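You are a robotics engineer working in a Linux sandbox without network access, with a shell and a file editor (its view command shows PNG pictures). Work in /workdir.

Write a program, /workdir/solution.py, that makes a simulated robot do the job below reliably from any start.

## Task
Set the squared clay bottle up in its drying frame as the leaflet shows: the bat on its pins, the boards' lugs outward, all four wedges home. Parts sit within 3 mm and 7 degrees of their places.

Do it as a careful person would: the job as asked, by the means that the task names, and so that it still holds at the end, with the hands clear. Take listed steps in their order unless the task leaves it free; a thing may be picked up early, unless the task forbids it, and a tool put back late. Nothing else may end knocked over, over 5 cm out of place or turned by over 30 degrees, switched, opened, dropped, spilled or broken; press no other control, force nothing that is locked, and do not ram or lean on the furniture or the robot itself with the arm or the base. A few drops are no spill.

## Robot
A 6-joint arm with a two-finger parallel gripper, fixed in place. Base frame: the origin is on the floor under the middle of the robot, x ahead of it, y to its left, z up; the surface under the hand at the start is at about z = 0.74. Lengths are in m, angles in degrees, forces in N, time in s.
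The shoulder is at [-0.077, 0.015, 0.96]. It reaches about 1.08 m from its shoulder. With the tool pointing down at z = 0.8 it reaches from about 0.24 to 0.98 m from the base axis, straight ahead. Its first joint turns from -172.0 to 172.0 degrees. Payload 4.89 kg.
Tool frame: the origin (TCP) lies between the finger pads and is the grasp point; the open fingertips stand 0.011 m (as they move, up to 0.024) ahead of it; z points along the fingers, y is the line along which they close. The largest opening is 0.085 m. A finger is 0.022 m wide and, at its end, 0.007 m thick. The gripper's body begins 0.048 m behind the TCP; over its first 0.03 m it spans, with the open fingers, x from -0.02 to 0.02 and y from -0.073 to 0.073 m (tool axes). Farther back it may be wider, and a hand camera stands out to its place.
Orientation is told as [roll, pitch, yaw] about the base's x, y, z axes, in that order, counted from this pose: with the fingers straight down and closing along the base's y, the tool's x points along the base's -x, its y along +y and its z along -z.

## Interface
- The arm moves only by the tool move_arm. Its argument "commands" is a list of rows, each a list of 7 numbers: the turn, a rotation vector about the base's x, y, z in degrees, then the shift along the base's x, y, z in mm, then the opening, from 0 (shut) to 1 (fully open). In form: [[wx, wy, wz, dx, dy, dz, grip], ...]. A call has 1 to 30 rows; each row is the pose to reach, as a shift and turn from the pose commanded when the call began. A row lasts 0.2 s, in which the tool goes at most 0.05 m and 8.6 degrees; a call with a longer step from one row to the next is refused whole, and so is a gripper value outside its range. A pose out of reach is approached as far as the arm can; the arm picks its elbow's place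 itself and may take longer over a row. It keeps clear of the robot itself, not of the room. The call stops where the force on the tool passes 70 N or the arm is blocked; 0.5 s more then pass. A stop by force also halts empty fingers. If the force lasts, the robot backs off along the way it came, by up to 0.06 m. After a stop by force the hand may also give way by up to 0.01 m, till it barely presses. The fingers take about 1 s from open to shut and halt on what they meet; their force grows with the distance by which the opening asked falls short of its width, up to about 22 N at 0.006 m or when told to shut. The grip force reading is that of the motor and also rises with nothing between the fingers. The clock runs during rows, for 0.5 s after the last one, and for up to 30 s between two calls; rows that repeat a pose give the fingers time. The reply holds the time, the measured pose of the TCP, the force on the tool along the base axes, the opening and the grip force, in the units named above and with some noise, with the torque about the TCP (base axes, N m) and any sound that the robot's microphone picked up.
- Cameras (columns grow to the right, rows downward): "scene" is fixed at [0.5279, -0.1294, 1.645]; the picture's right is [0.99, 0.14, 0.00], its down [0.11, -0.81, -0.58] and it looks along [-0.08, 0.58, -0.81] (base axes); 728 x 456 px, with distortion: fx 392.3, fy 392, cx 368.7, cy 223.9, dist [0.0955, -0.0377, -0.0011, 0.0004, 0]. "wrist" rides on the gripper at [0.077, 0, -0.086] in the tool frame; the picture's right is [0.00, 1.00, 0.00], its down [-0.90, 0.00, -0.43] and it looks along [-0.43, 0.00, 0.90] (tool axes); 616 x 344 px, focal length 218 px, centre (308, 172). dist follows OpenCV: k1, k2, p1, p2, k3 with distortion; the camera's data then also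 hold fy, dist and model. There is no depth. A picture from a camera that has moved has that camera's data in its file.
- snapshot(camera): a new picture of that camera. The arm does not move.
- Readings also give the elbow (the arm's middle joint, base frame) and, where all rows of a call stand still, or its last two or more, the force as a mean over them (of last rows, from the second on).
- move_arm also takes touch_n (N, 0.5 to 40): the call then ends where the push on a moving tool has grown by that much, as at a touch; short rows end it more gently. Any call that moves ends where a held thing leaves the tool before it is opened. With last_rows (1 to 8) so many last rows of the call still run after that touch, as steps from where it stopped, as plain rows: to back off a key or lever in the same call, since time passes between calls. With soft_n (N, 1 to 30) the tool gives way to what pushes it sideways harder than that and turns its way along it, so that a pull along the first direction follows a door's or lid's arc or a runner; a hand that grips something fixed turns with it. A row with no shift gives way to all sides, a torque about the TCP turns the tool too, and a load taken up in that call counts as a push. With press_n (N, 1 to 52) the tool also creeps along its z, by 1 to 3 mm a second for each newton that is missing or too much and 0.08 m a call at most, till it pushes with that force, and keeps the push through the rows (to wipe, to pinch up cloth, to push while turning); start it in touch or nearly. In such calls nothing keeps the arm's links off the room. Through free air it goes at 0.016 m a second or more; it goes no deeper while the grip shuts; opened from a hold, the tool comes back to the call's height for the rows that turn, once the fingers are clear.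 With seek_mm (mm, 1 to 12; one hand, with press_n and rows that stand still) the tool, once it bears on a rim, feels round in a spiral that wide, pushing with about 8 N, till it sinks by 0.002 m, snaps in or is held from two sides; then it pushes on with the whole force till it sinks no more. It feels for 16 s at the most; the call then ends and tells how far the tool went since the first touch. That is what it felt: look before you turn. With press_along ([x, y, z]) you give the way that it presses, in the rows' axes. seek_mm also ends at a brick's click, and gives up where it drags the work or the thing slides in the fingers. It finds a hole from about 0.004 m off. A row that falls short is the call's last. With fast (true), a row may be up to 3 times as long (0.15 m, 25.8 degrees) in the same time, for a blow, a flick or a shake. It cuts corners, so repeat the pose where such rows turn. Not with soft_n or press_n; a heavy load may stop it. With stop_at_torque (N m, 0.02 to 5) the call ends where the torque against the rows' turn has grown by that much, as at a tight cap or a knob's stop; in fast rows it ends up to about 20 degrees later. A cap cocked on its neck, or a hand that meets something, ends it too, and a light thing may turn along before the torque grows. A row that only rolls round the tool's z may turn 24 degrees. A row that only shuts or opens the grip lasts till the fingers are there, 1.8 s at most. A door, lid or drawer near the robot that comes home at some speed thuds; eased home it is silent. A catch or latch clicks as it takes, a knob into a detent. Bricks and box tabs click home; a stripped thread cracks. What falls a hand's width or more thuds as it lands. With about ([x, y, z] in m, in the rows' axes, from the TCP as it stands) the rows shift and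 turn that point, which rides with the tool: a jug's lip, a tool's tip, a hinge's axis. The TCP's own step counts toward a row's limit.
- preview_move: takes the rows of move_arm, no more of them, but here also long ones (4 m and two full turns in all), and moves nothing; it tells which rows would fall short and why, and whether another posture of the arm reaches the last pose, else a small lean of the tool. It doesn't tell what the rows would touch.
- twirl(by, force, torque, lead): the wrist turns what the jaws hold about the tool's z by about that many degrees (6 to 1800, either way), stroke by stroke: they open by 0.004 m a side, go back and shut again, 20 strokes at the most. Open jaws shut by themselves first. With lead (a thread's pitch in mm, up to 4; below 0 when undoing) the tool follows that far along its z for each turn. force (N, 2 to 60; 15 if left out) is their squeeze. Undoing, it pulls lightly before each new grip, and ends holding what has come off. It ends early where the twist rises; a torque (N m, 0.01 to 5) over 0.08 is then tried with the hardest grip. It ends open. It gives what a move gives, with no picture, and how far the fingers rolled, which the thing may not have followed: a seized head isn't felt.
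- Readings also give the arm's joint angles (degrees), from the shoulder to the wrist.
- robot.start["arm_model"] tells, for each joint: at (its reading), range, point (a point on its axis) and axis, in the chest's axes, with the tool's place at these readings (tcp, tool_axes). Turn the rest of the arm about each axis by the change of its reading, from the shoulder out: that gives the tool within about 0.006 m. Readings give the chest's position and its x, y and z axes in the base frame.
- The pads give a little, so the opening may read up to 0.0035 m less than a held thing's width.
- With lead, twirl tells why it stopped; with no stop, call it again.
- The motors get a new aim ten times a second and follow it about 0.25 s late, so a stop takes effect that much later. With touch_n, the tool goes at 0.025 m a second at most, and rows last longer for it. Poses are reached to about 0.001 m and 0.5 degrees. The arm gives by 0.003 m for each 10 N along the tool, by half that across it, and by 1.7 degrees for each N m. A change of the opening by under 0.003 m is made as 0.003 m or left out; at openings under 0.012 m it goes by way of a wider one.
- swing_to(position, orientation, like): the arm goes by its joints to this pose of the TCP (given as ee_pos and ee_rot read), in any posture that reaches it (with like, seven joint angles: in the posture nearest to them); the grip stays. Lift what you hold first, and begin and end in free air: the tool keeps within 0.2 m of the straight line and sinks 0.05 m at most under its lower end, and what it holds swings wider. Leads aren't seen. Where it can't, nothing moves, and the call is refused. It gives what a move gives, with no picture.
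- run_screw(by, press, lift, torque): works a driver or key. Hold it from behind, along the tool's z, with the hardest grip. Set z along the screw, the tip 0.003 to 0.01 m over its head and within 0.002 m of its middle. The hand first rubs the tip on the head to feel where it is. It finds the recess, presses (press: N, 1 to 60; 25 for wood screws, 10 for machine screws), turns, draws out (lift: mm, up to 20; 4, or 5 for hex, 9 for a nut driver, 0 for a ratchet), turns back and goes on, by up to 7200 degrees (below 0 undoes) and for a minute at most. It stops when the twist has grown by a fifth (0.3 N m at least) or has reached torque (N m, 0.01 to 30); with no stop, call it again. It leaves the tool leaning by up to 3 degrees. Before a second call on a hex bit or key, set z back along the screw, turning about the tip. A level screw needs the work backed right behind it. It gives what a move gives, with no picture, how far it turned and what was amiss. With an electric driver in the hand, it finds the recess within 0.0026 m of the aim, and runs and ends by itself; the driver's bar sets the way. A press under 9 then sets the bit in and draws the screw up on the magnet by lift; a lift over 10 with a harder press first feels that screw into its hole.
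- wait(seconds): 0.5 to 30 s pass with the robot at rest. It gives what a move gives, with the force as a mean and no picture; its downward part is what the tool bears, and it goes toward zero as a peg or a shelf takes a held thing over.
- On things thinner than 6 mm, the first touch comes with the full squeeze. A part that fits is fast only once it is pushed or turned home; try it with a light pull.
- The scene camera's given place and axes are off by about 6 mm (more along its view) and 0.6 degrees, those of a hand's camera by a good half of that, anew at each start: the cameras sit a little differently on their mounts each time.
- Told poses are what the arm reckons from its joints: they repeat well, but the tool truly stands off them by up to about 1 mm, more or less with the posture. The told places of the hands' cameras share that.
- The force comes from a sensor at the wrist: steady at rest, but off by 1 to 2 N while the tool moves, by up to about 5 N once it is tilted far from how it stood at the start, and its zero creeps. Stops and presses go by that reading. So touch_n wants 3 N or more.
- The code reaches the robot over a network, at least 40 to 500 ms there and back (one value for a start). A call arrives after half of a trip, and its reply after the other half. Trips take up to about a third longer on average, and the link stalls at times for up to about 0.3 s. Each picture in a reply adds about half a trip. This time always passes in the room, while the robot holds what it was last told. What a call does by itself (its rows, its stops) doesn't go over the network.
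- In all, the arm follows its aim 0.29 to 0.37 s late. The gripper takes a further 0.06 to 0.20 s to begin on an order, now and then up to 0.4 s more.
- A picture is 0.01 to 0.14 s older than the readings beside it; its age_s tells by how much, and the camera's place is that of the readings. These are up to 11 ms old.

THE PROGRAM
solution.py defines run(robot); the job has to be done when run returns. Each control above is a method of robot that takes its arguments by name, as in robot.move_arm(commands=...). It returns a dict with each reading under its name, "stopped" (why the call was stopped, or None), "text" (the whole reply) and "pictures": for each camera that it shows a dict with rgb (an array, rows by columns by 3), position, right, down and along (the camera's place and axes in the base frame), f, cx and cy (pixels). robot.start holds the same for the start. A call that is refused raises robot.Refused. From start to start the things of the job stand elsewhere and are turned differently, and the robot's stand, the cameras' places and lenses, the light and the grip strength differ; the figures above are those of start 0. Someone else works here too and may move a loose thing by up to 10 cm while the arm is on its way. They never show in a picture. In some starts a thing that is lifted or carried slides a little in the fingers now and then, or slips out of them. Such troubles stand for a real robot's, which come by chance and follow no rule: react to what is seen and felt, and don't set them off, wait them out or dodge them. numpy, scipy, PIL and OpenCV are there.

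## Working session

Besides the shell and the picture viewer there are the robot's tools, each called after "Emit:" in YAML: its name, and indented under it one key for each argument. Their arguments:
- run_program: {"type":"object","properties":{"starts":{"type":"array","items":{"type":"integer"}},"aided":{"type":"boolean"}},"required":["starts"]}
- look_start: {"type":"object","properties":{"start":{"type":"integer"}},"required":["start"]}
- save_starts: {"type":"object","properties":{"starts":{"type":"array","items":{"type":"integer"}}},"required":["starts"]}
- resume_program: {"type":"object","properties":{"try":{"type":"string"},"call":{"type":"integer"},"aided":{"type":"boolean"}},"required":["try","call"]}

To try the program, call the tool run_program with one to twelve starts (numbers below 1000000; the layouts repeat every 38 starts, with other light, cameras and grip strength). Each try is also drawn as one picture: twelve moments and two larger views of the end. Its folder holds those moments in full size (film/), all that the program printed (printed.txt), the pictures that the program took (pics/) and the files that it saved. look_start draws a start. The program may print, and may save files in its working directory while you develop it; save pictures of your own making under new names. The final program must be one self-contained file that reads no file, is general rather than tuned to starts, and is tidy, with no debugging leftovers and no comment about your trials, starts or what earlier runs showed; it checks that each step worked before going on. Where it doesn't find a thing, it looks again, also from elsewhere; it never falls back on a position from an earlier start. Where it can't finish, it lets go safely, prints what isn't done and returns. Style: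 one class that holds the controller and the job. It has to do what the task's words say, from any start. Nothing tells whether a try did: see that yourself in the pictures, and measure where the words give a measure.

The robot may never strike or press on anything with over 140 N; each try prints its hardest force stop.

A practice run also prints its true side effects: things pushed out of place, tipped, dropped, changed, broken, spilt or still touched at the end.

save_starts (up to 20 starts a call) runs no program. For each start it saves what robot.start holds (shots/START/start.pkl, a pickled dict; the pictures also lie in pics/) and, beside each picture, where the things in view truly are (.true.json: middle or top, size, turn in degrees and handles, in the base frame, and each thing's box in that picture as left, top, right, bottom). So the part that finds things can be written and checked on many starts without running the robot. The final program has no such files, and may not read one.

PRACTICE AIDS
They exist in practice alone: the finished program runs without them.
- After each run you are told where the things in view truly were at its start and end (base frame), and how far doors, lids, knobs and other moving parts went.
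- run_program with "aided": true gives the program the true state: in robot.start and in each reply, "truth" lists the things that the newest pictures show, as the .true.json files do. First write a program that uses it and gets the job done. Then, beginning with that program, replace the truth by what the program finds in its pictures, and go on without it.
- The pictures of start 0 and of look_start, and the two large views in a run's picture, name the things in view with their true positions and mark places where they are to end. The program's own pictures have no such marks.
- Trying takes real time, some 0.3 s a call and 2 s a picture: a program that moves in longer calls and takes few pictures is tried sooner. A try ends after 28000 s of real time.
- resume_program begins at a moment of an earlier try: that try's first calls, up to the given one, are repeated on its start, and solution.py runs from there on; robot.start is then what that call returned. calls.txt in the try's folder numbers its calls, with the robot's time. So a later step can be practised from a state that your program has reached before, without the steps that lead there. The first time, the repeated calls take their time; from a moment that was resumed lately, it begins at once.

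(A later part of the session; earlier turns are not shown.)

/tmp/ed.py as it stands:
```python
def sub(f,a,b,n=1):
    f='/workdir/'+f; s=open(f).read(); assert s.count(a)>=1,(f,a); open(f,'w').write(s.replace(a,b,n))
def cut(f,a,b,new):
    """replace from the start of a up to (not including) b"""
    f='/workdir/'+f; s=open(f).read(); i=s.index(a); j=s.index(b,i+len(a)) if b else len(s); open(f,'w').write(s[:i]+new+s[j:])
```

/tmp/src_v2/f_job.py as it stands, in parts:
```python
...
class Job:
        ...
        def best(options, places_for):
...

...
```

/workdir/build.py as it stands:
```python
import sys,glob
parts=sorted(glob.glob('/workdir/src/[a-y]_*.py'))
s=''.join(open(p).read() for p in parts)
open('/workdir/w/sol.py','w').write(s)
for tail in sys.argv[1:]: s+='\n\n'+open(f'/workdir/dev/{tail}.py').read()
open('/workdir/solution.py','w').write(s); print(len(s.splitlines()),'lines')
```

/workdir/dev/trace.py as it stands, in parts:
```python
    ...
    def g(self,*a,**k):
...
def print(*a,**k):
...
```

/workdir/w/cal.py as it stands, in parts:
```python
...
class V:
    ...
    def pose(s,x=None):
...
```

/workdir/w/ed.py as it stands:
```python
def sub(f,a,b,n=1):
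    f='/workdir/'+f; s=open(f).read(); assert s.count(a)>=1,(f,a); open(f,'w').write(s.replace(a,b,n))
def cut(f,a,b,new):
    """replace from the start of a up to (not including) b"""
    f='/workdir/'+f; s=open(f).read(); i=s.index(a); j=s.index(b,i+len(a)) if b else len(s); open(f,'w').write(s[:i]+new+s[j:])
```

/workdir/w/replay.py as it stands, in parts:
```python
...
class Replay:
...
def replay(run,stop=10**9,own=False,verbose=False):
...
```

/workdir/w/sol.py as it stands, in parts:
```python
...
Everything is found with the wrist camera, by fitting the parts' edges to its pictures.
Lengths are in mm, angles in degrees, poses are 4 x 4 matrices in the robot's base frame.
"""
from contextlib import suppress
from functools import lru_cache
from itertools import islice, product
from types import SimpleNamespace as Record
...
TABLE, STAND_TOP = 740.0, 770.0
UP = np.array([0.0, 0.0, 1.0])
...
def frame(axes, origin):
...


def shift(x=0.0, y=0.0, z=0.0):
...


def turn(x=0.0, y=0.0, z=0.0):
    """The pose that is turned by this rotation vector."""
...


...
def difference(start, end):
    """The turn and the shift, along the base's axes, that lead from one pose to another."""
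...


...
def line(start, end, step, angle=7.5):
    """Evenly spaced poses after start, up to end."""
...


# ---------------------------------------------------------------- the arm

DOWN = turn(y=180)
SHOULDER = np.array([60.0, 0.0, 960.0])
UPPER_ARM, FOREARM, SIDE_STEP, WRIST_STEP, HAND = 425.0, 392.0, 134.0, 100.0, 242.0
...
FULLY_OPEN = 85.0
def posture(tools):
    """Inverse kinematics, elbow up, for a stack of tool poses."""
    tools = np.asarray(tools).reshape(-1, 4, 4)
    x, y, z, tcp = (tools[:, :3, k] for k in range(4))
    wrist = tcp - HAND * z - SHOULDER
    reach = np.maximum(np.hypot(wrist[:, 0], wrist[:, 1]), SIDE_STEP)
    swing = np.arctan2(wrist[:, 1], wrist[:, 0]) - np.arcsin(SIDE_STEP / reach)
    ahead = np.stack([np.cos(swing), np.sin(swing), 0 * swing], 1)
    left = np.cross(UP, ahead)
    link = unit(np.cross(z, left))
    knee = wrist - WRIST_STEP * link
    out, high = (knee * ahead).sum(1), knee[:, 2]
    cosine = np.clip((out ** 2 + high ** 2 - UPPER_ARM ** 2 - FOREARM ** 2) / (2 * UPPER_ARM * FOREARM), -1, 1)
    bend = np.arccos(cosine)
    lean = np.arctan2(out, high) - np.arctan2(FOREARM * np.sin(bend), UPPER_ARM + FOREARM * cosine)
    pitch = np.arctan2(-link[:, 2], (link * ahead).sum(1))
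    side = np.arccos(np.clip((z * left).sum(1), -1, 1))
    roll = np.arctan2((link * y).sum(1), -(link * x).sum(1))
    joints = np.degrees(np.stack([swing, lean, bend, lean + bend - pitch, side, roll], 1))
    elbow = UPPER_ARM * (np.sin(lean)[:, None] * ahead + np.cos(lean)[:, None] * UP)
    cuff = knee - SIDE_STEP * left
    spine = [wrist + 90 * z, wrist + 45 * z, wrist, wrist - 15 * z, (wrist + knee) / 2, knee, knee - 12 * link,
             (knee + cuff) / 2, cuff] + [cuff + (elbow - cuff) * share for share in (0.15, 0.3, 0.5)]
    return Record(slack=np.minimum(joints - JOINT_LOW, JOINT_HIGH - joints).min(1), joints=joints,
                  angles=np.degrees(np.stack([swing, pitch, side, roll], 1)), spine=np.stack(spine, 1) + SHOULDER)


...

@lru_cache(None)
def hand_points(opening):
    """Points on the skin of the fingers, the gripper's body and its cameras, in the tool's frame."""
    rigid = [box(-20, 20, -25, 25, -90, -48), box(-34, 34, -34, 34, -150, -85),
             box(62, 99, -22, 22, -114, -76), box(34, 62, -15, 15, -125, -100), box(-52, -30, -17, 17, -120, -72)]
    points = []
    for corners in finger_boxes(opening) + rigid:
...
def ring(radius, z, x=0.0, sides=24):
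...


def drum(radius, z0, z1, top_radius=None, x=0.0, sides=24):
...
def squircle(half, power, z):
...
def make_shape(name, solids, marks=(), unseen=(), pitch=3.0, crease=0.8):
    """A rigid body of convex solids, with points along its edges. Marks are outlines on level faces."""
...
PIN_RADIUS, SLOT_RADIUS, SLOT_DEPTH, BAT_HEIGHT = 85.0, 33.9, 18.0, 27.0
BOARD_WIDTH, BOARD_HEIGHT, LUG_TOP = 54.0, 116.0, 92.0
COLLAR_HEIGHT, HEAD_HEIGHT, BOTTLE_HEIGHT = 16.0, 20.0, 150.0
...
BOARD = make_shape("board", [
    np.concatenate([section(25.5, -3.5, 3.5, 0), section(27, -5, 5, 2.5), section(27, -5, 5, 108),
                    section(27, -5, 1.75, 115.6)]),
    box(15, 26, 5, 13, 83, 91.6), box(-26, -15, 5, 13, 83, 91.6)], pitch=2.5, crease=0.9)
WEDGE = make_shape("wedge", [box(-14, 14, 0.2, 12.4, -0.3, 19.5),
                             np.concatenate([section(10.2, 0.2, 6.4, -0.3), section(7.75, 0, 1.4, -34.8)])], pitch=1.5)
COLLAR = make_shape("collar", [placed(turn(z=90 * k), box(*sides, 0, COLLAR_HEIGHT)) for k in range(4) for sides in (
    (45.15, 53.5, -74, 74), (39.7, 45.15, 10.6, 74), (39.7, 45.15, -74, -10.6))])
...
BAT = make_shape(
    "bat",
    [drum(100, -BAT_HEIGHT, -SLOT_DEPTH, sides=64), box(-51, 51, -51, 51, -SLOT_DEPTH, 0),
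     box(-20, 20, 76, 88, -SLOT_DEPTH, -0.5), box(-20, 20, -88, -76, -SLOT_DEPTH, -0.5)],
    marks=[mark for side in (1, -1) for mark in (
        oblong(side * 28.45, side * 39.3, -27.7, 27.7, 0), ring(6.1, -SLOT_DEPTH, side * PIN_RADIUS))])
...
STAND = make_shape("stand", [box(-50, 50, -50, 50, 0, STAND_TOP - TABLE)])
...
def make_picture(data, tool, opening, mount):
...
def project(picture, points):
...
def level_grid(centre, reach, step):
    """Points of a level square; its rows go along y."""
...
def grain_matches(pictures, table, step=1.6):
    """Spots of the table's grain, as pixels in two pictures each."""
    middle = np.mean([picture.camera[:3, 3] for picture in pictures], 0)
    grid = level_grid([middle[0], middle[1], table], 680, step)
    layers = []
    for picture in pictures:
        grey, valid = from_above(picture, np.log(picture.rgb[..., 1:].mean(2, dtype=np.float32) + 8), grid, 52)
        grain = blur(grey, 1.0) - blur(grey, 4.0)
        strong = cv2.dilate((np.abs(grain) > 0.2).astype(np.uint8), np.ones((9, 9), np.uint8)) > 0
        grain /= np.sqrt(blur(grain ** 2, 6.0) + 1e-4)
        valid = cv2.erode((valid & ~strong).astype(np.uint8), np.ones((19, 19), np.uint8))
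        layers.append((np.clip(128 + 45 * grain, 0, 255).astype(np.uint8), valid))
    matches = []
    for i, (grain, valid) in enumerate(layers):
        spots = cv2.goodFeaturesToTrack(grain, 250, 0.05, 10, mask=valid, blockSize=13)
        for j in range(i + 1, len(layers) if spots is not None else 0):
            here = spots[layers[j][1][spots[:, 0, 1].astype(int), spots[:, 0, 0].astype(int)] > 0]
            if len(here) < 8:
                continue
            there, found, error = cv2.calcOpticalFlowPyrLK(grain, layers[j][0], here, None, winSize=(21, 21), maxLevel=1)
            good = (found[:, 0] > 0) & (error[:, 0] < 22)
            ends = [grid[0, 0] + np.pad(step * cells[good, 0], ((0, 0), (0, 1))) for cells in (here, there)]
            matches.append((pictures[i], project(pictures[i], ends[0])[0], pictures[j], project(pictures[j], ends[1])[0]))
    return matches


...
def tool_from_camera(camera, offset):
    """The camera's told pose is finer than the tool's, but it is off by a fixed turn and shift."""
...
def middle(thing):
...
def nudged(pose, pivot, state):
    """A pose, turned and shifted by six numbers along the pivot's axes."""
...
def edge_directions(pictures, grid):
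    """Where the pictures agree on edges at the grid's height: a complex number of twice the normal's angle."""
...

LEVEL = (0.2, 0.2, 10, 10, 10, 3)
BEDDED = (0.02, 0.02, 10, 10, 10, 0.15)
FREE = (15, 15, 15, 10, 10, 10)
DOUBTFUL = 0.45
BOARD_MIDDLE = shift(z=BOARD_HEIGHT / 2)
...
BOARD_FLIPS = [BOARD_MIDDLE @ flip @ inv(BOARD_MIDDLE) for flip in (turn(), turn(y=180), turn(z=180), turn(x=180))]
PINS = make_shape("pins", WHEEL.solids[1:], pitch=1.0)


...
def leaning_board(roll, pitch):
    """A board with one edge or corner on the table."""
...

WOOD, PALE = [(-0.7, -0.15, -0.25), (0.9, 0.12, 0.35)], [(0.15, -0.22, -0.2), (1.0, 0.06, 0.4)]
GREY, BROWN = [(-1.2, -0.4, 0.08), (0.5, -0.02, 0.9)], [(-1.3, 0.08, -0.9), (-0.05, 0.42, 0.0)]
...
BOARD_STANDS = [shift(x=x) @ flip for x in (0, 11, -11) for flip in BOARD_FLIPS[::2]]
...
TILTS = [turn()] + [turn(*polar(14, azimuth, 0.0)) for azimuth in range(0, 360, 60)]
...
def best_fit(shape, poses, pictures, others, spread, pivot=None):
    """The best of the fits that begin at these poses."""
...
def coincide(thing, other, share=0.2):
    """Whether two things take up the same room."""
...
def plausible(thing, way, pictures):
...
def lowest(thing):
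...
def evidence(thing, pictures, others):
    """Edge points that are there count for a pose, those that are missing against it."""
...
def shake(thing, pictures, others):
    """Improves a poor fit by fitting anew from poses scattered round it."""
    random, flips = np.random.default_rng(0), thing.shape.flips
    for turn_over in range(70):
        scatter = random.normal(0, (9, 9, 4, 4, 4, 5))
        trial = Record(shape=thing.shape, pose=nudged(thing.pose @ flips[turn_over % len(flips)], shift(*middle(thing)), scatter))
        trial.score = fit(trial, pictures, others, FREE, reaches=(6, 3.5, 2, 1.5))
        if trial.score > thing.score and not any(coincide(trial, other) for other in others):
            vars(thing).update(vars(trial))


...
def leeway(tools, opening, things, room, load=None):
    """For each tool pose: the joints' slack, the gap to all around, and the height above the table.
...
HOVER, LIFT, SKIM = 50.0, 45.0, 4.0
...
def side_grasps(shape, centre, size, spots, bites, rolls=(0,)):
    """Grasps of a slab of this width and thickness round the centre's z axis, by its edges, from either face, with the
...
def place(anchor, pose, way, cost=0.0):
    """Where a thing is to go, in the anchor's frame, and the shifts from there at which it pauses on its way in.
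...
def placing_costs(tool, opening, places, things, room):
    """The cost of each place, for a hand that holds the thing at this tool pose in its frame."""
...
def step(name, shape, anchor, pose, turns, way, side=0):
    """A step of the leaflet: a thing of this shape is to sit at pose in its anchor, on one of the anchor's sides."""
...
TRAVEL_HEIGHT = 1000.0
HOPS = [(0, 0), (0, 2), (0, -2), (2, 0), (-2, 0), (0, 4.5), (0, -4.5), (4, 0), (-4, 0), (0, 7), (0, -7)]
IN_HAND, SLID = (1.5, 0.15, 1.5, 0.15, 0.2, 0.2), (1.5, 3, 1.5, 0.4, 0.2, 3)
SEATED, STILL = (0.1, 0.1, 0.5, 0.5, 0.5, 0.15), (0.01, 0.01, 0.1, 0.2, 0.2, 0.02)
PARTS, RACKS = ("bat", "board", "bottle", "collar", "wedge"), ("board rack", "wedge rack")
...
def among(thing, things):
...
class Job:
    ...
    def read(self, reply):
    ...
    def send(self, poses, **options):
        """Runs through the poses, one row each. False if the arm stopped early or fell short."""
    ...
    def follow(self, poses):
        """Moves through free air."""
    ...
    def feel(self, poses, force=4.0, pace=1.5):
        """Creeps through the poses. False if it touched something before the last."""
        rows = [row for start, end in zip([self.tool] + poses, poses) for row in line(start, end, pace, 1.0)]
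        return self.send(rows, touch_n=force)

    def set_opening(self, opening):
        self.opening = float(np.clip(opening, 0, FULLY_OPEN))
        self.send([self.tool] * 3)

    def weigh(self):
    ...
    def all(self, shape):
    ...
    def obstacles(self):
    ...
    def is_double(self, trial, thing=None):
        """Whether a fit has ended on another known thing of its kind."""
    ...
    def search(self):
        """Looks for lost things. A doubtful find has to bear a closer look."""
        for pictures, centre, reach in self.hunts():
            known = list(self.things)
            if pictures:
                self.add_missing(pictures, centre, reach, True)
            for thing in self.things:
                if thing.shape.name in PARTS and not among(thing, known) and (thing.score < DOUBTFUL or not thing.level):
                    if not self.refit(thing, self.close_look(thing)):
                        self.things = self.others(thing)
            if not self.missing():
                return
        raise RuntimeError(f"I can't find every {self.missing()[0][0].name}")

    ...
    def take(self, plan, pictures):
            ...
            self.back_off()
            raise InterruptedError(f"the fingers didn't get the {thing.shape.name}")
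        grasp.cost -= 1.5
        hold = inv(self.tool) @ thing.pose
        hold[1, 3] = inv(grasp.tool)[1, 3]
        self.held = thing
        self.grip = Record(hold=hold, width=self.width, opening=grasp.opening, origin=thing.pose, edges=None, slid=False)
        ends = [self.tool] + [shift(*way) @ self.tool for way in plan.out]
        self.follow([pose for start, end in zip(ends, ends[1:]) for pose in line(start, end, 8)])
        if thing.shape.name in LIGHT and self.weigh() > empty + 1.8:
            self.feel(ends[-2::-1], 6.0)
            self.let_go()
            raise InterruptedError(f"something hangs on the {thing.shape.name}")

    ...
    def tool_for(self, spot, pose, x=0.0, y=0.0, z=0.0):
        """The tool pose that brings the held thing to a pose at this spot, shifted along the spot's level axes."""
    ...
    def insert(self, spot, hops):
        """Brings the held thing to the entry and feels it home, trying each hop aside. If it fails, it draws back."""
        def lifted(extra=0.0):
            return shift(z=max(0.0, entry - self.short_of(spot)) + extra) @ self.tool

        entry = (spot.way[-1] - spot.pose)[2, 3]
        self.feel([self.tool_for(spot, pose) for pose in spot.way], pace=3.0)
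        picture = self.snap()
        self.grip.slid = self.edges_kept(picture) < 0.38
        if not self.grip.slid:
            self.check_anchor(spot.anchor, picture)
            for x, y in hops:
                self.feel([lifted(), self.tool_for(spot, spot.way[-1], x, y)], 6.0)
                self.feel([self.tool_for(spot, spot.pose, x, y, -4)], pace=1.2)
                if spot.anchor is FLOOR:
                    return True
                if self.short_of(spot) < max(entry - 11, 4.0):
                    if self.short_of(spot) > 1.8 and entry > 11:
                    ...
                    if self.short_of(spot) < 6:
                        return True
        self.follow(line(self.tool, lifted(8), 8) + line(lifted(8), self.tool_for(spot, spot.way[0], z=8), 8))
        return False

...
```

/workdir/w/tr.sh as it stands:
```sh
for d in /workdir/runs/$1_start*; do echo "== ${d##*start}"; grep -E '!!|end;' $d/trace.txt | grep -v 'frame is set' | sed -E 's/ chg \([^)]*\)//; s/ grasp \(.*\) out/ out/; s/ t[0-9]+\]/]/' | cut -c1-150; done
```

Emit:
run_program:
  starts: [32,35,36,37,28,26]

```text
start 32: the program ran to its end; ended at 1265 s after 562 calls; force stops 0; side effects: none; picture: runs/026_start32/film.png
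truly, at the start (base frame, m): slotted bat middle [0.4, 0.607, 0.783], turned -38.0 degrees; squared clay bottle middle [0.537, 0.201, 0.815], turned 31.0 degrees; wooden collar middle [0.636, 0.332, 0.748], turned 161.0 degrees; drying board middle [0.754, 0.411, 0.752], turned 129.0 degrees; drying board middle [0.901, 0.29, 0.746], turned -26.0 degrees; drying board middle [0.766, 0.013, 0.746], turned -81.0 degrees; drying board middle [0.832, 0.107, 0.746], turned 124.0 degrees; red wedge middle [0.129, 0.655, 0.777], turned -44.0 degrees; red wedge middle [0.162, 0.69, 0.777], turned -44.0 degrees; red wedge middle [0.195, 0.724, 0.777], turned -44.0 degrees; red wedge middle [0.228, 0.759, 0.777], turned -44.0 degrees
truly, at the end (base frame, m): slotted bat middle [0.48, 0.409, 0.798], turned -45.0 degrees; squared clay bottle middle [0.481, 0.41, 0.887], turned 136.0 degrees; wooden collar middle [0.481, 0.41, 0.894], turned 135.0 degrees; drying board middle [0.454, 0.436, 0.852], turned -135.0 degrees; drying board middle [0.507, 0.436, 0.852], turned 135.0 degrees; drying board middle [0.454, 0.383, 0.852], turned -45.0 degrees; drying board middle [0.507, 0.382, 0.852], turned 46.0 degrees; red wedge middle [0.449, 0.442, 0.895], turned -135.0 degrees; red wedge middle [0.513, 0.378, 0.895], turned 45.0 degrees; red wedge middle [0.449, 0.377, 0.895], turned -45.0 degrees; red wedge middle [0.513, 0.442, 0.895], turned 135.0 degrees; bat rest middle [0.4, 0.607, 0.755], turned -63.0 degrees
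The drying frame is set up.

start 35: the program ran to its end; ended at 1117 s after 541 calls; force stops 0; side effects: none; picture: runs/026_start35/film.png
truly, at the start (base frame, m): slotted bat middle [0.287, 0.648, 0.783], turned 0.0 degrees; squared clay bottle middle [0.388, 0.32, 0.815], turned 127.0 degrees; wooden collar middle [0.603, 0.503, 0.748], turned -131.0 degrees; drying board middle [0.375, 0.178, 0.746], turned -31.0 degrees; drying board middle [0.553, 0.297, 0.746], turned -37.0 degrees; drying board middle [0.769, 0.062, 0.749], turned -169.0 degrees; drying board middle [0.769, 0.392, 0.746], turned 50.0 degrees; red wedge middle [0.12, 0.752, 0.777], turned -33.0 degrees; red wedge middle [0.146, 0.792, 0.777], turned -33.0 degrees; red wedge middle [0.172, 0.832, 0.777], turned -33.0 degrees; red wedge middle [0.199, 0.871, 0.777], turned -33.0 degrees; board rack middle [0.689, 0.258, 0.753], turned -45.0 degrees
truly, at the end (base frame, m): slotted bat middle [0.411, 0.481, 0.798], turned -45.0 degrees; squared clay bottle middle [0.411, 0.481, 0.887], turned -136.0 degrees; wooden collar middle [0.412, 0.481, 0.894], turned -135.0 degrees; drying board middle [0.438, 0.454, 0.852], turned 45.0 degrees; drying board middle [0.438, 0.507, 0.852], turned 135.0 degrees; drying board middle [0.384, 0.507, 0.852], turned -136.0 degrees; drying board middle [0.385, 0.454, 0.852], turned -45.0 degrees; red wedge middle [0.379, 0.513, 0.895], turned -135.0 degrees; red wedge middle [0.38, 0.448, 0.895], turned -45.0 degrees; red wedge middle [0.443, 0.449, 0.895], turned 45.0 degrees; red wedge middle [0.444, 0.512, 0.895], turned 135.0 degrees; bat rest middle [0.287, 0.648, 0.755], turned -25.0 degrees
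Trying again: something hangs on the board.
The drying frame is set up.

start 36: the program ran to its end; ended at 1237 s after 552 calls; force stops 0; side effects: none; picture: runs/026_start36/film.png
truly, at the start (base frame, m): slotted bat middle [0.348, 0.559, 0.783], turned -27.0 degrees; squared clay bottle middle [0.66, 0.299, 0.815], turned 81.0 degrees; wooden collar middle [0.751, 0.432, 0.748], turned 32.0 degrees; drying board middle [0.942, 0.177, 0.746], turned 12.0 degrees; drying board middle [0.633, 0.127, 0.746], turned 152.0 degrees; drying board middle [0.957, 0.408, 0.746], turned 98.0 degrees; drying board middle [0.441, 0.277, 0.746], turned 78.0 degrees; red wedge middle [0.215, 0.698, 0.777], turned -36.0 degrees; red wedge middle [0.243, 0.736, 0.777], turned -36.0 degrees; red wedge middle [0.271, 0.775, 0.777], turned -36.0 degrees; red wedge middle [0.3, 0.814, 0.777], turned -36.0 degrees; board rack middle [0.795, 0.223, 0.753], turned -45.0 degrees
truly, at the end (base frame, m): slotted bat middle [0.516, 0.445, 0.798], turned -45.0 degrees; squared clay bottle middle [0.517, 0.446, 0.887], turned -135.0 degrees; wooden collar middle [0.516, 0.445, 0.894], turned 45.0 degrees; drying board middle [0.543, 0.472, 0.852], turned 135.0 degrees; drying board middle [0.489, 0.473, 0.852], turned -135.0 degrees; drying board middle [0.542, 0.419, 0.852], turned 45.0 degrees; drying board middle [0.49, 0.419, 0.852], turned -45.0 degrees; red wedge middle [0.484, 0.477, 0.895], turned -135.0 degrees; red wedge middle [0.484, 0.414, 0.895], turned -45.0 degrees; red wedge middle [0.548, 0.413, 0.895], turned 45.0 degrees; red wedge middle [0.548, 0.477, 0.895], turned 135.0 degrees; bat rest middle [0.347, 0.559, 0.755], turned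 -52.0 degrees
The drying frame is set up.

start 37: the program ran to its end; ended at 1196 s after 559 calls; force stops 0; side effects: none; picture: runs/026_start37/film.png
truly, at the start (base frame, m): slotted bat middle [0.384, 0.537, 0.783], turned -24.0 degrees; squared clay bottle middle [0.644, 0.383, 0.815], turned -168.0 degrees; wooden collar middle [0.439, 0.129, 0.748], turned 149.0 degrees; drying board middle [0.582, 0.024, 0.798], turned -36.0 degrees; drying board middle [0.543, 0.184, 0.753], turned 132.0 degrees; drying board middle [0.702, 0.028, 0.746], turned 77.0 degrees; drying board middle [0.926, 0.295, 0.746], turned -121.0 degrees; red wedge middle [0.113, 0.645, 0.777], turned -78.0 degrees; red wedge middle [0.159, 0.655, 0.777], turned -78.0 degrees; red wedge middle [0.206, 0.666, 0.777], turned -78.0 degrees; red wedge middle [0.253, 0.676, 0.777], turned -78.0 degrees; board rack middle [0.795, 0.152, 0.753], turned -45.0 degrees
truly, at the end (base frame, m): slotted bat middle [0.517, 0.375, 0.798], turned -45.0 degrees; squared clay bottle middle [0.518, 0.375, 0.887], turned 135.0 degrees; wooden collar middle [0.517, 0.374, 0.894], turned 135.0 degrees; drying board middle [0.544, 0.402, 0.852], turned 135.0 degrees; drying board middle [0.544, 0.348, 0.852], turned 45.0 degrees; drying board middle [0.491, 0.348, 0.852], turned -45.0 degrees; drying board middle [0.49, 0.401, 0.852], turned -135.0 degrees; red wedge middle [0.55, 0.406, 0.895], turned 135.0 degrees; red wedge middle [0.549, 0.342, 0.895], turned 44.0 degrees; red wedge middle [0.484, 0.342, 0.895], turned -45.0 degrees; red wedge middle [0.485, 0.406, 0.895], turned -135.0 degrees; bat rest middle [0.384, 0.537, 0.755], turned -49.0 degrees
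The drying frame is set up.

start 28: the program ran to its end; ended at 1318 s after 527 calls; force stops 0; side effects: none; picture: runs/026_start28/film.png
truly, at the start (base frame, m): slotted bat middle [0.278, 0.741, 0.783], turned -35.0 degrees; squared clay bottle middle [0.545, 0.398, 0.815], turned 116.0 degrees; wooden collar middle [0.688, 0.591, 0.748], turned -179.0 degrees; drying board middle [0.317, 0.447, 0.746], turned -2.0 degrees; drying board middle [0.588, 0.094, 0.76], turned 66.0 degrees; drying board middle [0.505, 0.215, 0.749], turned -159.0 degrees; drying board middle [0.6, 0.128, 0.746], turned -24.0 degrees; red wedge middle [0.013, 0.773, 0.777], turned -52.0 degrees; red wedge middle [0.051, 0.803, 0.777], turned -52.0 degrees; red wedge middle [0.089, 0.832, 0.777], turned -52.0 degrees; red wedge middle [0.126, 0.862, 0.777], turned -52.0 degrees
truly, at the end (base frame, m): slotted bat middle [0.41, 0.552, 0.798], turned -45.0 degrees; squared clay bottle middle [0.41, 0.553, 0.887], turned -135.0 degrees; wooden collar middle [0.41, 0.552, 0.894], turned 45.0 degrees; drying board middle [0.437, 0.526, 0.852], turned 45.0 degrees; drying board middle [0.437, 0.578, 0.852], turned 135.0 degrees; drying board middle [0.384, 0.525, 0.852], turned -45.0 degrees; drying board middle [0.383, 0.579, 0.852], turned -135.0 degrees; red wedge middle [0.442, 0.52, 0.895], turned 45.0 degrees; red wedge middle [0.377, 0.584, 0.895], turned -135.0 degrees; red wedge middle [0.441, 0.584, 0.895], turned 135.0 degrees; red wedge middle [0.377, 0.52, 0.895], turned -45.0 degrees; bat rest middle [0.278, 0.741, 0.755], turned -60.0 degrees
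The drying frame is set up.

start 26: the program ran to its end; ended at 1165 s after 525 calls; force stops 0; side effects: none; picture: runs/026_start26/film.png
truly, at the start (base frame, m): slotted bat middle [0.434, 0.601, 0.783], turned -31.0 degrees; squared clay bottle middle [0.353, 0.404, 0.815], turned -135.0 degrees; wooden collar middle [0.771, 0.431, 0.748], turned 54.0 degrees; drying board middle [0.766, 0.024, 0.798], turned -145.0 degrees; drying board middle [0.521, 0.155, 0.746], turned 17.0 degrees; drying board middle [0.94, 0.358, 0.746], turned 81.0 degrees; drying board middle [0.656, 0.307, 0.746], turned -43.0 degrees; red wedge middle [0.241, 0.706, 0.777], turned -44.0 degrees; red wedge middle [0.274, 0.74, 0.777], turned -44.0 degrees; red wedge middle [0.308, 0.775, 0.777], turned -44.0 degrees; red wedge middle [0.341, 0.809, 0.777], turned -44.0 degrees; wedge rack middle [0.295, 0.762, 0.762], turned -44.0 degrees
truly, at the end (base frame, m): slotted bat middle [0.552, 0.41, 0.798], turned -45.0 degrees; squared clay bottle middle [0.553, 0.41, 0.887], turned -45.0 degrees; wooden collar middle [0.553, 0.41, 0.894], turned 45.0 degrees; drying board middle [0.579, 0.437, 0.852], turned 135.0 degrees; drying board middle [0.526, 0.437, 0.852], turned -135.0 degrees; drying board middle [0.579, 0.383, 0.852], turned 45.0 degrees; drying board middle [0.526, 0.383, 0.852], turned -45.0 degrees; red wedge middle [0.521, 0.378, 0.895], turned -45.0 degrees; red wedge middle [0.521, 0.442, 0.895], turned -135.0 degrees; red wedge middle [0.584, 0.378, 0.895], turned 45.0 degrees; red wedge middle [0.585, 0.442, 0.895], turned 135.0 degrees; bat rest middle [0.434, 0.601, 0.755], turned -56.0 degrees
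The drying frame is set up.
```

```bash
cd /workdir; bash w/tr.sh 026 | cut -c1-190; grep -h weight runs/026*/trace.txt | awk '{print $4}' | sort -n | tr '\n' ' '; echo; grep -B8 -A12 "hangs" runs/026_start35/trace.txt | cut -c1-170; grep -H "refit.*board.*~" runs/026*/trace.txt | cut -c1-130
```

```text
== 26
[106]   weight 1.34 !!
[175]   hold same 0.41 slid 0.51 (1.8 -0.5 -0.1 | -0.3 -0.8 0.1) w31.2 !! SLID
[255] take board cost 10.6 to !! table out 1
[273]   hold same 0.63 slid 0.77 (0.5 -6.0 0.2 | -3.7 -0.3 -0.5) w54.0 !! SLID
[525] end; real 781 s, cpu 59 s, pictures 159, MB 304
== 28
[79]   weight 1.39 !!
[527] end; real 856 s, cpu 68 s, pictures 162, MB 386
== 32
[102]   weight 1.23 !!
[109]   hold same 0.56 slid 0.63 (0.0 1.4 -0.4 | 1.0 -0.0 -0.1) w54.1 !! SLID
[134] take board cost 11.0 to !! table out 1
[173]   weight 1.69 !!
[562] end; real 840 s, cpu 69 s, pictures 170, MB 343
== 35
[73]   weight 1.99 !!
[77] !! say Trying again: something hangs on the board.
[93]   weight 1.57 !!
[122]   weight 1.42 !!
[155]   weight 1.28 !!
[341]   weight 1.77 !!
[442]   weight 1.36 !!
[541] end; real 759 s, cpu 61 s, pictures 163, MB 399
== 36
[283] take board cost 11.4 to !! table out 1
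[552] end; real 824 s, cpu 60 s, pictures 167, MB 312
== 37
[54] !! move away bottle[644, 382, 815] 0.52 Linf t0
[60] take bottle cost 3.3 to !! table out 1
[559] end; real 805 s, cpu 73 s, pictures 174, MB 432
0.03 0.28 0.31 0.39 0.39 0.39 0.44 0.46 0.48 0.49 0.52 0.54 0.55 0.57 0.58 0.58 0.59 0.59 0.60 0.60 0.60 0.61 0.63 0.64 0.64 0.64 0.65 0.67 0.68 0.73 0.73 0.75 0.78 0.82 0.83 0.84 0.84 0.85 0.85 0.85 0.86 0.86 0.87 0.88 0.89 0.94 0.97 1.00 1.00 1.01 1.02 1.03 1.03 1.04 1.07 1.08 1.10 1.13 1.13 1.14 1.15 1.17 1.18 1.20 1.23 1.28 1.34 1.36 1.39 1.42 1.57 1.69 1.77 1.99 
[52 t122]   insert wheel 1 True short -0.1 
[58 t133] confirm bat 0.1d/1.1 s0.70  
[58 t133] ===== board 1
[63 t146] refit True board[553, 297, 746] 0.65 L154 t84 moved (0.1 0.0 -0.1 | -0.0 -0.0 0.0)
[63 t146] take board cost 5.3 to board rack grasp (0.0 -11.8 100.1 | -100.8 100.8 41.8) out 1
[67 t157]   there 0.76 n182 of 0.65 
[69 t162]   there 0.77 n151 of 0.65 
[73 t169]   weight 1.99 !!
[77 t179] !! say Trying again: something hangs on the board.
[77 t179] ===== board 1
[83 t196] refit True board[553, 298, 746] 0.67 L156 t84 moved (0.1 -0.2 -0.2 | 0.0 0.4 -0.0)
[83 t196] take board cost 5.3 to board rack grasp (0.0 -11.8 100.1 | -100.8 100.8 41.8) out 1
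[87 t206]   there 0.76 n182 of 0.67 
[89 t212]   there 0.78 n153 of 0.67 
[93 t218]   weight 1.57 !!
[102 t235]   hold same 0.67 slid 0.66 (-0.0 -0.0 -0.0 | 0.2 -0.0 0.2) chg (0.1 -0.0 -0.3 | -0.0 -0.1 0.3) w53.9 
[104 t238]   kept 0.87 of 103 
[106 t245]   insert board rack 1 True short 0.3 
[108 t248] ===== board 1
[113 t258] refit True board[748, 316, 806] 0.52 L66 t0 moved (0.2 0.8 0.2 | 0.0 -0.0 -0.3)
[113 t258] take board cost 2.9 to bat grasp (0.0 4.0 113.9 | 127.3 -127.3 0.0) out 1
runs/026_start28/trace.txt:[62 t174] refit True board[588, 95, 760] 0.70 L5 t90~ moved (0.1 0.4 115.9 | -3.3 -179.8 -0.8)
runs/026_start28/trace.txt:[70 t194] refit True board[588, 95, 761] 0.65 L46 t90~ moved (0.1 -0.2 0.0 | -0.2 -0.0 -0.4)
runs/026_start32/trace.txt:[126 t296] refit True board[755, 410, 753] 0.70 L15 t95~ moved (0.2 -2.1 116.0 | 0.6 -179.8 -2.6)
runs/026_start32/trace.txt:[134 t315] refit True board[755, 410, 753] 0.72 L78 t95~ moved (-0.0 0.3 0.0 | -0.0 0.0 0.1)
runs/026_start37/trace.txt:[309 t669] refit True board[543, 184, 753] 0.70 L15 t97~ moved (0.5 1.5 -0.1 | 0.8 -0.3 0.3)
runs/026_start37/trace.txt:[317 t686] refit True board[543, 184, 753] 0.71 L64 t97~ moved (0.0 -0.5 0.1 | -0.4 0.2 0.0)
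```

```bash
cd /workdir; python - <<'E'
import sys; sys.path.insert(0,'w')
from ed import *
f='src/f_job.py'
sub(f,'''        self.send([self.tool] * 3)
        return -self.force[2]''','''        self.send([self.tool] * 6)
        return -self.force[2]''')
sub(f,"empty + 1.8","empty + 2.4")
E
python build.py; python -m pyflakes w/sol.py 2>&1 | head; awk 'length>120 {print FILENAME":"FNR": "length}' src/*.py; python - <<'E'
import ast,re
s=open('/workdir/w/sol.py').read(); t=ast.parse(s)
names=set()
for n in ast.walk(t):
    if isinstance(n,(ast.FunctionDef,)): names.add(n.name)
for n in t.body:
    if isinstance(n,ast.Assign):
        for x in ast.walk(n):
            if isinstance(x,ast.Name) and isinstance(x.ctx,ast.Store): names.add(x.id)
    if isinstance(n,(ast.Import,ast.ImportFrom)):
        names|={a.asname or a.name for a in n.names}
print([n for n in names if len(re.findall(r'\b'+n+r'\b',s))<2])
attrs={x.attr for x in ast.walk(t) if isinstance(x,ast.Attribute) and isinstance(x.ctx,ast.Load)}
st={x.attr for x in ast.walk(t) if isinstance(x,ast.Attribute) and isinstance(x.ctx,ast.Store)}|{k.arg for x in ast.walk(t) if isinstance(x,ast.Call) and getattr(x.func,'id','')=='Record' for k in x.keywords}
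print(st-attrs)
for f in ast.walk(t):
    if isinstance(f,ast.FunctionDef):
        used={x.id for x in ast.walk(f) if isinstance(x,ast.Name) and isinstance(x.ctx,ast.Load)}
        un=[a.arg for a in f.args.args if a.arg not in used and a.arg!='self']+[x.id for x in ast.walk(f) if isinstance(x,ast.Name) and isinstance(x.ctx,ast.Store) and x.id not in used and x.id!='_']
        if un: print(f.name,un)
E
```

```text
1824 lines
python3.13: No module named pyflakes
src/a_base.py:254: 121
src/a_base.py:265: 130
src/b_camera.py:93: 121
src/b_camera.py:96: 122
src/c_fit.py:83: 121
src/d_find.py:69: 123
src/d_find.py:111: 126
src/d_find.py:115: 122
src/d_find.py:117: 129
src/d_find.py:118: 126
src/d_find.py:119: 130
src/d_find.py:195: 122
src/d_find.py:221: 127
src/d_find.py:232: 127
src/d_find.py:241: 130
src/e_plan.py:142: 121
src/e_plan.py:179: 123
src/e_plan.py:228: 124
src/e_plan.py:232: 121
src/e_plan.py:281: 130
src/f_job.py:13: 126
src/f_job.py:17: 121
src/f_job.py:73: 127
src/f_job.py:140: 124
src/f_job.py:216: 124
src/f_job.py:245: 121
src/f_job.py:259: 121
src/f_job.py:277: 125
src/f_job.py:347: 121
src/f_job.py:358: 125
src/f_job.py:448: 124
src/f_job.py:598: 123
src/f_job.py:603: 121
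['__init__', 'run']
{None, 'joints'}
```

```bash
cd /workdir; awk 'length>120 {print FILENAME":"FNR":"$0}' src/*.py; cat w/ed.py
```

```text
src/a_base.py:254:    np.concatenate([squircle(26, 6, 0), squircle(28, 6, 4), squircle(28, 6, 88), squircle(21, 2.5, 106), ring(13, 121)]),
src/a_base.py:265:WHEEL = make_shape("wheel", [drum(97.6, -10, 0, sides=64)] + [drum(4.8, 0, 14.5, 2.6, side * PIN_RADIUS, 16) for side in (1, -1)],
src/b_camera.py:93:            there, found, error = cv2.calcOpticalFlowPyrLK(grain, layers[j][0], here, None, winSize=(21, 21), maxLevel=1)
src/b_camera.py:96:            matches.append((pictures[i], project(pictures[i], ends[0])[0], pictures[j], project(pictures[j], ends[1])[0]))
src/c_fit.py:83:    """For each of a thing's edge points: the offset of a clear edge there; inf if there is none, nan if out of sight."""
src/d_find.py:69:    return Record(grid=grid, step=step, at=lru_cache(None)(lambda z: edge_directions(pictures, grid + np.float32(z * UP))))
src/d_find.py:111:BOTTLE.rests = [rest(shift(z=TABLE + z), [888 + z], 1, 0.3, GREY, variants=[turn(z=yaw) for yaw in (0, 30, 60)], usual=z == 0)
src/d_find.py:115:COLLAR.rests += [rest(shift(z=z), [z + COLLAR_HEIGHT], 90, 0.33, BROWN, FREE, TILTS, False) for z in (755, 780, 890, 912)]
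src/d_find.py:117:BOARD.rests = [rest(shift(z=z - 3) @ BOARD_FLAT, [z], 180, 0.42, PALE, FREE, BOARD_LEANS, z < 780) for z in (753, 772, 795, 818)]
src/d_find.py:118:BOARD.rests += [rest(shift(z=z), [z + 115], 180, 0.3, WOOD, (4, 2, 10, 10, 10, 6), BOARD_STANDS, z < 780) for z in (743, 796)]
src/d_find.py:119:BOARD.rests += [leaning_board(*angles) for angles in ((90, 0), (90, 10), (33, 0), (62, 0), (0, 32), (0, 56), (35, 18), (-35, 18))]
src/d_find.py:195:        free.merit = evidence(free, pictures, others) * (0.85 if propped else 0.4) - 10 * max(0, TABLE - 3 - lowest(free))
src/d_find.py:221:    trial = best_fit(STAND, [stand.pose @ turn(z=yaw) for yaw in range(0, 90, 10)], pictures, others, (0.1, 0.1, 5, 2, 2, 0.2))
src/d_find.py:232:        if any(tinted(start, way, near, 0.06) and not any(coincide(start, other, 0.6) for other in known) for start in starts):
src/d_find.py:241:        trial = Record(shape=thing.shape, pose=nudged(thing.pose @ flips[turn_over % len(flips)], shift(*middle(thing)), scatter))
src/e_plan.py:142:BOARD.other_grasps = [side_grasps(BOARD, shift(), (BOARD_WIDTH, 10), (86, 72, 100, 56, 38, 22), (15, 11, 8), (0, 7, -7)),
src/e_plan.py:179:        ways = [[slide * share for share in (0.2, 0.5, 1)] + [slide + z * UP for z in range(4, 45, 6)] for slide in slides]
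src/e_plan.py:228:    best = [grasp for options in [shape.grasps, *shape.other_grasps] for grasp in sorted(options, key=lambda g: g.cost)[:8]]
src/e_plan.py:232:        found = leeway(np.stack([tools[downward], tools[downward] @ shift(z=-HOVER)], 1), best[-1].opening, things, room)
src/e_plan.py:281:    ways = np.array([0 * UP] + [polar(reach, azimuth, 0.0) for reach in (40, 80, 120, 170, 230) for azimuth in range(0, 360, 20)])
src/f_job.py:13:    return step(f"board {side + 1}", BOARD, BAT, shift(0, SLOT_RADIUS, -SLOT_DEPTH), [0], [(0, 18, 42), (0, 0.3, 22.5)], side)
src/f_job.py:17:    return step(f"wedge {side + 1}", WEDGE, COLLAR, shift(0, 39.1, COLLAR_HEIGHT), [0], [(0, 8, 62), (0, 1.8, 38)], side)
src/f_job.py:73:            commands = [[*map(float, np.concatenate(difference(self.tool, pose))), self.opening / FULLY_OPEN] for pose in rows]
src/f_job.py:140:        picture = make_picture(data, tool_from_camera(camera, np.mean(self.camera_offsets[:13], 0)), self.width, self.mount)
src/f_job.py:216:        racked = [wedge for wedge in self.all(WEDGE) if wedge.level and wedge.pose[2, 2] > 0.9 and not self.on_wheel(wedge)]
src/f_job.py:245:        """Pictures, with the square they cover: round where a thing was last seen, then further off, then everywhere."""
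src/f_job.py:259:                if thing.shape.name in PARTS and not among(thing, known) and (thing.score < DOUBTFUL or not thing.level):
src/f_job.py:277:        if trial.score < 0.6 * min(thing.score, 0.55) or not plausible(trial, way, pictures) or self.is_double(trial, thing):
src/f_job.py:347:        self.grip = Record(hold=hold, width=self.width, opening=grasp.opening, origin=thing.pose, edges=None, slid=False)
src/f_job.py:358:        starts = [nudged(picture.tool @ self.grip.hold, pivot, (0, swing, 0, aside, 0, sag)) for swing, aside, sag in slides]
src/f_job.py:448:        costs = placing_costs(inv(self.grip.hold), self.grip.opening, places, self.obstacles(), self.room) if places else []
src/f_job.py:598:        path = [pose for start, end in zip(spot.way, [*spot.way[1:], spot.pose]) for pose in [start] + line(start, end, 8)]
src/f_job.py:603:        """Does the next move towards a step. What is in its way goes first, then what lies on the frame out of place."""
def sub(f,a,b,n=1):
    f='/workdir/'+f; s=open(f).read(); assert s.count(a)>=1,(f,a); open(f,'w').write(s.replace(a,b,n))
def cut(f,a,b,new):
    """replace from the start of a up to (not including) b"""
    f='/workdir/'+f; s=open(f).read(); i=s.index(a); j=s.index(b,i+len(a)) if b else len(s); open(f,'w').write(s[:i]+new+s[j:])
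```

```bash
cd /workdir; cp -r src /tmp/src_before; cp w/sol.py /tmp/sol_before.py; python - <<'E'
import sys; sys.path.insert(0,'w')
from ed import *
f='src/a_base.py'
sub(f,"squircle(28, 6, 88), squircle(21, 2.5, 106), ring(13, 121)]),","squircle(28, 6, 88), squircle(21, 2.5, 106),\n                    ring(13, 121)]),")
sub(f,'''WHEEL = make_shape("wheel", [drum(97.6, -10, 0, sides=64)] + [drum(4.8, 0, 14.5, 2.6, side * PIN_RADIUS, 16) for side in (1, -1)],
                   unseen=[drum(60, -45, -10, sides=12)], pitch=1.5)
''','''PINS = make_shape("pins", [drum(4.8, 0, 14.5, 2.6, side * PIN_RADIUS, 16) for side in (1, -1)], pitch=1.0)
WHEEL = make_shape("wheel", [drum(97.6, -10, 0, sides=64), *PINS.solids], unseen=[drum(60, -45, -10, sides=12)],
                   pitch=1.5)
''')
sub(f,".min(1), joints=joints,",".min(1),")
sub(f,'''Lengths are in mm, angles in degrees, poses are 4 x 4 matrices in the robot's base frame.
''','''Each move is: look closely, grip, see how the part sits in the fingers, feel it home, and look whether it is there.
Boards that lie on the table are first stood up in their rack. What has been moved or has slipped is looked for again.
Lengths are in mm, angles in degrees, poses are 4 x 4 matrices in the robot's base frame.
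''')
f='src/b_camera.py'
sub(f,'''            there, found, error = cv2.calcOpticalFlowPyrLK(grain, layers[j][0], here, None, winSize=(21, 21), maxLevel=1)
''','''            there, found, error = cv2.calcOpticalFlowPyrLK(grain, layers[j][0], here, None, maxLevel=1)
''')
sub(f,'''            matches.append((pictures[i], project(pictures[i], ends[0])[0], pictures[j], project(pictures[j], ends[1])[0]))
''','''            one, other = pictures[i], pictures[j]
            matches.append((one, project(one, ends[0])[0], other, project(other, ends[1])[0]))
''')
sub(f,'''    middle = np.mean([picture.camera[:3, 3] for picture in pictures], 0)
    grid = level_grid([middle[0], middle[1], table], 680, step)''','''    centre = np.mean([picture.camera[:3, 3] for picture in pictures], 0)
    grid = level_grid([centre[0], centre[1], table], 680, step)''')
f='src/c_fit.py'
sub(f,"For each of a thing's edge points: the offset of a clear edge there; inf if there is none, nan if out of sight.","For each of a thing's edge points, the offset of a clear edge: inf if there is none, nan if out of sight.")
f='src/d_find.py'
sub(f,'''    return Record(grid=grid, step=step, at=lru_cache(None)(lambda z: edge_directions(pictures, grid + np.float32(z * UP))))
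''','''
    @lru_cache(None)
    def at(z):
        return edge_directions(pictures, grid + np.float32(z * UP))
    return Record(grid=grid, step=step, at=at)
''')
sub(f,'''PINS = make_shape("pins", WHEEL.solids[1:], pitch=1.0)
''','')
sub(f,'''LEVEL = (0.2, 0.2, 10, 10, 10, 3)
BEDDED = (0.02, 0.02, 10, 10, 10, 0.15)
FREE = (15, 15, 15, 10, 10, 10)
''','''# Spreads of fits: how far a thing may turn about x, y and z, and shift along them.
LEVEL, BEDDED = (0.2, 0.2, 10, 10, 10, 3), (0.02, 0.02, 10, 10, 10, 0.15)
FREE, STANDING = (15, 15, 15, 10, 10, 10), (4, 2, 10, 10, 10, 6)
''')
sub(f,'''WOOD, PALE = [''','''# Ranges of brightness, redness and blueness, against the table's.
WOOD, PALE = [''')
sub(f,'''GREY, variants=[turn(z=yaw) for yaw in (0, 30, 60)], usual=z == 0)
                for z in (0, 57, 72)]''','''GREY, LEVEL, [turn(z=yaw) for yaw in (0, 30, 60)], z == 0)
                for z in (0, 57, 72)]''')
sub(f,"BROWN, FREE, TILTS, False) for z in (755","BROWN, FREE, TILTS, False)\n                 for z in (755")
sub(f,"BOARD_LEANS, z < 780) for z in (753","BOARD_LEANS, z < 780)\n               for z in (753")
sub(f,"(4, 2, 10, 10, 10, 6), BOARD_STANDS","STANDING, BOARD_STANDS")
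sub(f,"[leaning_board(*angles) for angles in ((90, 0)","[leaning_board(roll, pitch) for roll, pitch in (\n    (90, 0)")
sub(f,'''        free.merit = evidence(free, pictures, others) * (0.85 if propped else 0.4) - 10 * max(0, TABLE - 3 - lowest(free))
''','''        sunk = max(0.0, TABLE - 3 - lowest(free))
        free.merit = evidence(free, pictures, others) * (0.85 if propped else 0.4) - 10 * sunk
''')
sub(f,'''    trial = best_fit(STAND, [stand.pose @ turn(z=yaw) for yaw in range(0, 90, 10)], pictures, others, (0.1, 0.1, 5, 2, 2, 0.2))
''','''    poses = [stand.pose @ turn(z=yaw) for yaw in range(0, 90, 10)]
    trial = best_fit(STAND, poses, pictures, others, (0.1, 0.1, 5, 2, 2, 0.2))
''')
sub(f,"and not any(coincide(start, other, 0.6) for other in known) for start in starts):","and not any(coincide(start, other, 0.6) for other in known)\n               for start in starts):")
sub(f,'''    random, flips = np.random.default_rng(0), thing.shape.flips
    for turn_over in range(70):
''','''    random = np.random.default_rng(0)
    for flip in islice(cycle(thing.shape.flips), 70):
''')
sub(f,"thing.pose @ flips[turn_over % len(flips)]","thing.pose @ flip")
sub('src/a_base.py',"from itertools import islice, product","from itertools import cycle, islice, product")
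f='src/e_plan.py'
sub(f,'''BOARD.other_grasps = [side_grasps(BOARD, shift(), (BOARD_WIDTH, 10), (86, 72, 100, 56, 38, 22), (15, 11, 8), (0, 7, -7)),
                      side_grasps(BOARD, turn(z=90), (10, BOARD_WIDTH), (66, 52, 104), (30, 22))]
WEDGE.other_grasps = [side_grasps(WEDGE, shift(y=6.3), (28, 12.6), (6, 10, 14), (16, 10.8, 9)),
                      side_grasps(WEDGE, shift(y=6.3) @ turn(z=90), (12.6, 28), (6, 10, 14), (24, 18))]
''','''BOARD.other_grasps = [
    side_grasps(BOARD, shift(), (BOARD_WIDTH, 10), (86, 72, 100, 56, 38, 22), (15, 11, 8), (0, 7, -7)),
    side_grasps(BOARD, turn(z=90), (10, BOARD_WIDTH), (66, 52, 104), (30, 22))]
WEDGE.other_grasps = [
    side_grasps(WEDGE, shift(y=6.3), (28, 12.6), (6, 10, 14), (16, 10.8, 9)),
    side_grasps(WEDGE, shift(y=6.3) @ turn(z=90), (12.6, 28), (6, 10, 14), (24, 18))]
''')
sub(f,"for z in range(4, 45, 6)] for slide in slides]","for z in range(4, 45, 6)]\n                for slide in slides]")
sub(f,"*shape.other_grasps] for grasp in sorted(options, key=lambda g: g.cost)[:8]]","*shape.other_grasps]\n            for grasp in sorted(options, key=lambda option: option.cost)[:8]]")
sub(f,'''        found = leeway(np.stack([tools[downward], tools[downward] @ shift(z=-HOVER)], 1), best[-1].opening, things, room)
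''','''        ways = np.stack([tools[downward], tools[downward] @ shift(z=-HOVER)], 1)
        found = leeway(ways, best[-1].opening, things, room)
''')
sub(f,"for reach in (40, 80, 120, 170, 230) for azimuth","for reach in (40, 80, 120, 170, 230)\n                                for azimuth")
f='src/f_job.py'
sub(f,'''    return step(f"board {side + 1}", BOARD, BAT, shift(0, SLOT_RADIUS, -SLOT_DEPTH), [0], [(0, 18, 42), (0, 0.3, 22.5)], side)
''','''    seat = shift(0, SLOT_RADIUS, -SLOT_DEPTH)
    return step(f"board {side + 1}", BOARD, BAT, seat, [0], [(0, 18, 42), (0, 0.3, 22.5)], side)
''')
sub(f,'''    return step(f"wedge {side + 1}", WEDGE, COLLAR, shift(0, 39.1, COLLAR_HEIGHT), [0], [(0, 8, 62), (0, 1.8, 38)], side)
''','''    seat = shift(0, 39.1, COLLAR_HEIGHT)
    return step(f"wedge {side + 1}", WEDGE, COLLAR, seat, [0], [(0, 8, 62), (0, 1.8, 38)], side)
''')
sub(f,'''            commands = [[*map(float, np.concatenate(difference(self.tool, pose))), self.opening / FULLY_OPEN] for pose in rows]
''','''            commands = [np.hstack([*difference(self.tool, pose), self.opening / FULLY_OPEN]).tolist() for pose in rows]
''')
sub(f,'''        picture = make_picture(data, tool_from_camera(camera, np.mean(self.camera_offsets[:13], 0)), self.width, self.mount)
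''','''        tool = tool_from_camera(camera, np.mean(self.camera_offsets[:13], 0))
        picture = make_picture(data, tool, self.width, self.mount)
''')
sub(f,"self.all(WEDGE) if wedge.level and wedge.pose[2, 2] > 0.9 and not","self.all(WEDGE)\n                  if wedge.level and wedge.pose[2, 2] > 0.9 and not")
sub(f,"Pictures, with the square they cover: round where a thing was last seen, then further off, then everywhere.","Pictures, with the square they cover: round where a thing was last seen, further off, everywhere.")
sub(f,'''            for thing in self.things:
                if thing.shape.name in PARTS and not among(thing, known) and (thing.score < DOUBTFUL or not thing.level):
''','''            for thing in [thing for thing in self.things if thing.shape.name in PARTS and not among(thing, known)]:
                if thing.score < DOUBTFUL or not thing.level:
''')
sub(f,'''        if trial.score < 0.6 * min(thing.score, 0.55) or not plausible(trial, way, pictures) or self.is_double(trial, thing):
''','''        faint = trial.score < 0.6 * min(thing.score, 0.55)
        if faint or not plausible(trial, way, pictures) or self.is_double(trial, thing):
''')
sub(f,"origin=thing.pose, edges=None, slid=False)","origin=thing.pose, slid=False)")
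sub(f,'''        starts = [nudged(picture.tool @ self.grip.hold, pivot, (0, swing, 0, aside, 0, sag)) for swing, aside, sag in slides]
''','''        held = picture.tool @ self.grip.hold
        starts = [nudged(held, pivot, (0, swing, 0, aside, 0, sag)) for swing, aside, sag in slides]
''')
sub(f,'''        costs = placing_costs(inv(self.grip.hold), self.grip.opening, places, self.obstacles(), self.room) if places else []
''','''        tool = inv(self.grip.hold)
        costs = placing_costs(tool, self.grip.opening, places, self.obstacles(), self.room) if places else []
''')
sub(f,'''        path = [pose for start, end in zip(spot.way, [*spot.way[1:], spot.pose]) for pose in [start] + line(start, end, 8)]
''','''        path = spot.way + polyline([*spot.way, spot.pose], 8)
''')
sub(f,"Does the next move towards a step. What is in its way goes first, then what lies on the frame out of place.","Does a move towards a step. What is in its way goes first, then what lies on the frame out of place.")
sub(f,"        self.follow([pose for start, end in zip(ends, ends[1:]) for pose in line(start, end, 8)])\n","        self.follow(polyline(ends, 8))\n")
sub(f,'''        rows = [row for start, end in zip([self.tool] + poses, poses) for row in line(start, end, pace, 1.0)]
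        return self.send(rows, touch_n=force)''','''        return self.send(polyline([self.tool, *poses], pace, 1.0), touch_n=force)''')
sub(f,"self.follow(line(self.tool, lifted(8), 8) + line(lifted(8), self.tool_for(spot, spot.way[0], z=8), 8))","self.follow(polyline([self.tool, lifted(8), self.tool_for(spot, spot.way[0], z=8)], 8))")
sub('src/a_base.py','''

# ---------------------------------------------------------------- the arm
''','''

def polyline(corners, step, angle=7.5):
    return [pose for start, end in zip(corners, corners[1:]) for pose in line(start, end, step, angle)]


# ---------------------------------------------------------------- the arm
''')
sub(f,'''IN_HAND, SLID = (''','''# Spreads of fits: of a thing in the fingers, and of one on the frame.
IN_HAND, SLID = (''')
sub(f,'''HOPS = [''','''# Shifts along and across a slot that are tried where a thing doesn't go in.
HOPS = [''')
E
awk 'length>120 {print FILENAME":"FNR":"$0}' src/*.py; python build.py log trace; grep -n "\.joints" w/*.py dev/*.py | head -3
cat > w/t_same.py <<'E'
"""t_same.py run : replay with the current build, report the first call whose arguments differ from the log"""
import sys; sys.path.insert(0,'/workdir/w')
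import replay as rp, numpy as np
old=rp.Replay.__getattr__; worst=[0,0,0]
def ga(s,name):
    c=old(s,name)
    def call(**kw):
        r=c(**kw); a=s.L[s.i][1]
        if 'commands' in kw:
            A,B=np.array(kw['commands']),np.array(a['commands'])
            if A.shape!=B.shape: worst[2]+=np.abs(A[-1]-B[-1]).max()>1e-3
            elif np.abs(A-B).max()>worst[0]: worst[:2]=np.abs(A-B).max(),s.i
        return r
    return call
rp.Replay.__getattr__=ga
rp.replay(sys.argv[1]); print(sys.argv[1],worst)
E
(timeout 500 python w/t_same.py 026_start37 | tail -2) & timeout 500 python w/t_same.py 026_start32 | tail -2; wait
```

```text
1957 lines
w/t_self.py:15:for i in np.argsort(B.joints[:,1])[::max(1,len(bad)//28)]:
w/t_self.py:16:    sp=B.spine[i]; sw=B.joints[i,0]; R=turn(z=-sw)[:3,:3]
w/t_self.py:17:    print(B.joints[i,1:],'wrist',R@(sp[2]-SHOULDER),'knee',R@(sp[5]-SHOULDER),bad[i][1][-14:])
The drying frame is set up.
026_start32 [0, 0, np.int64(0)]
The drying frame is set up.
026_start37 [0, 0, np.int64(0)]
```

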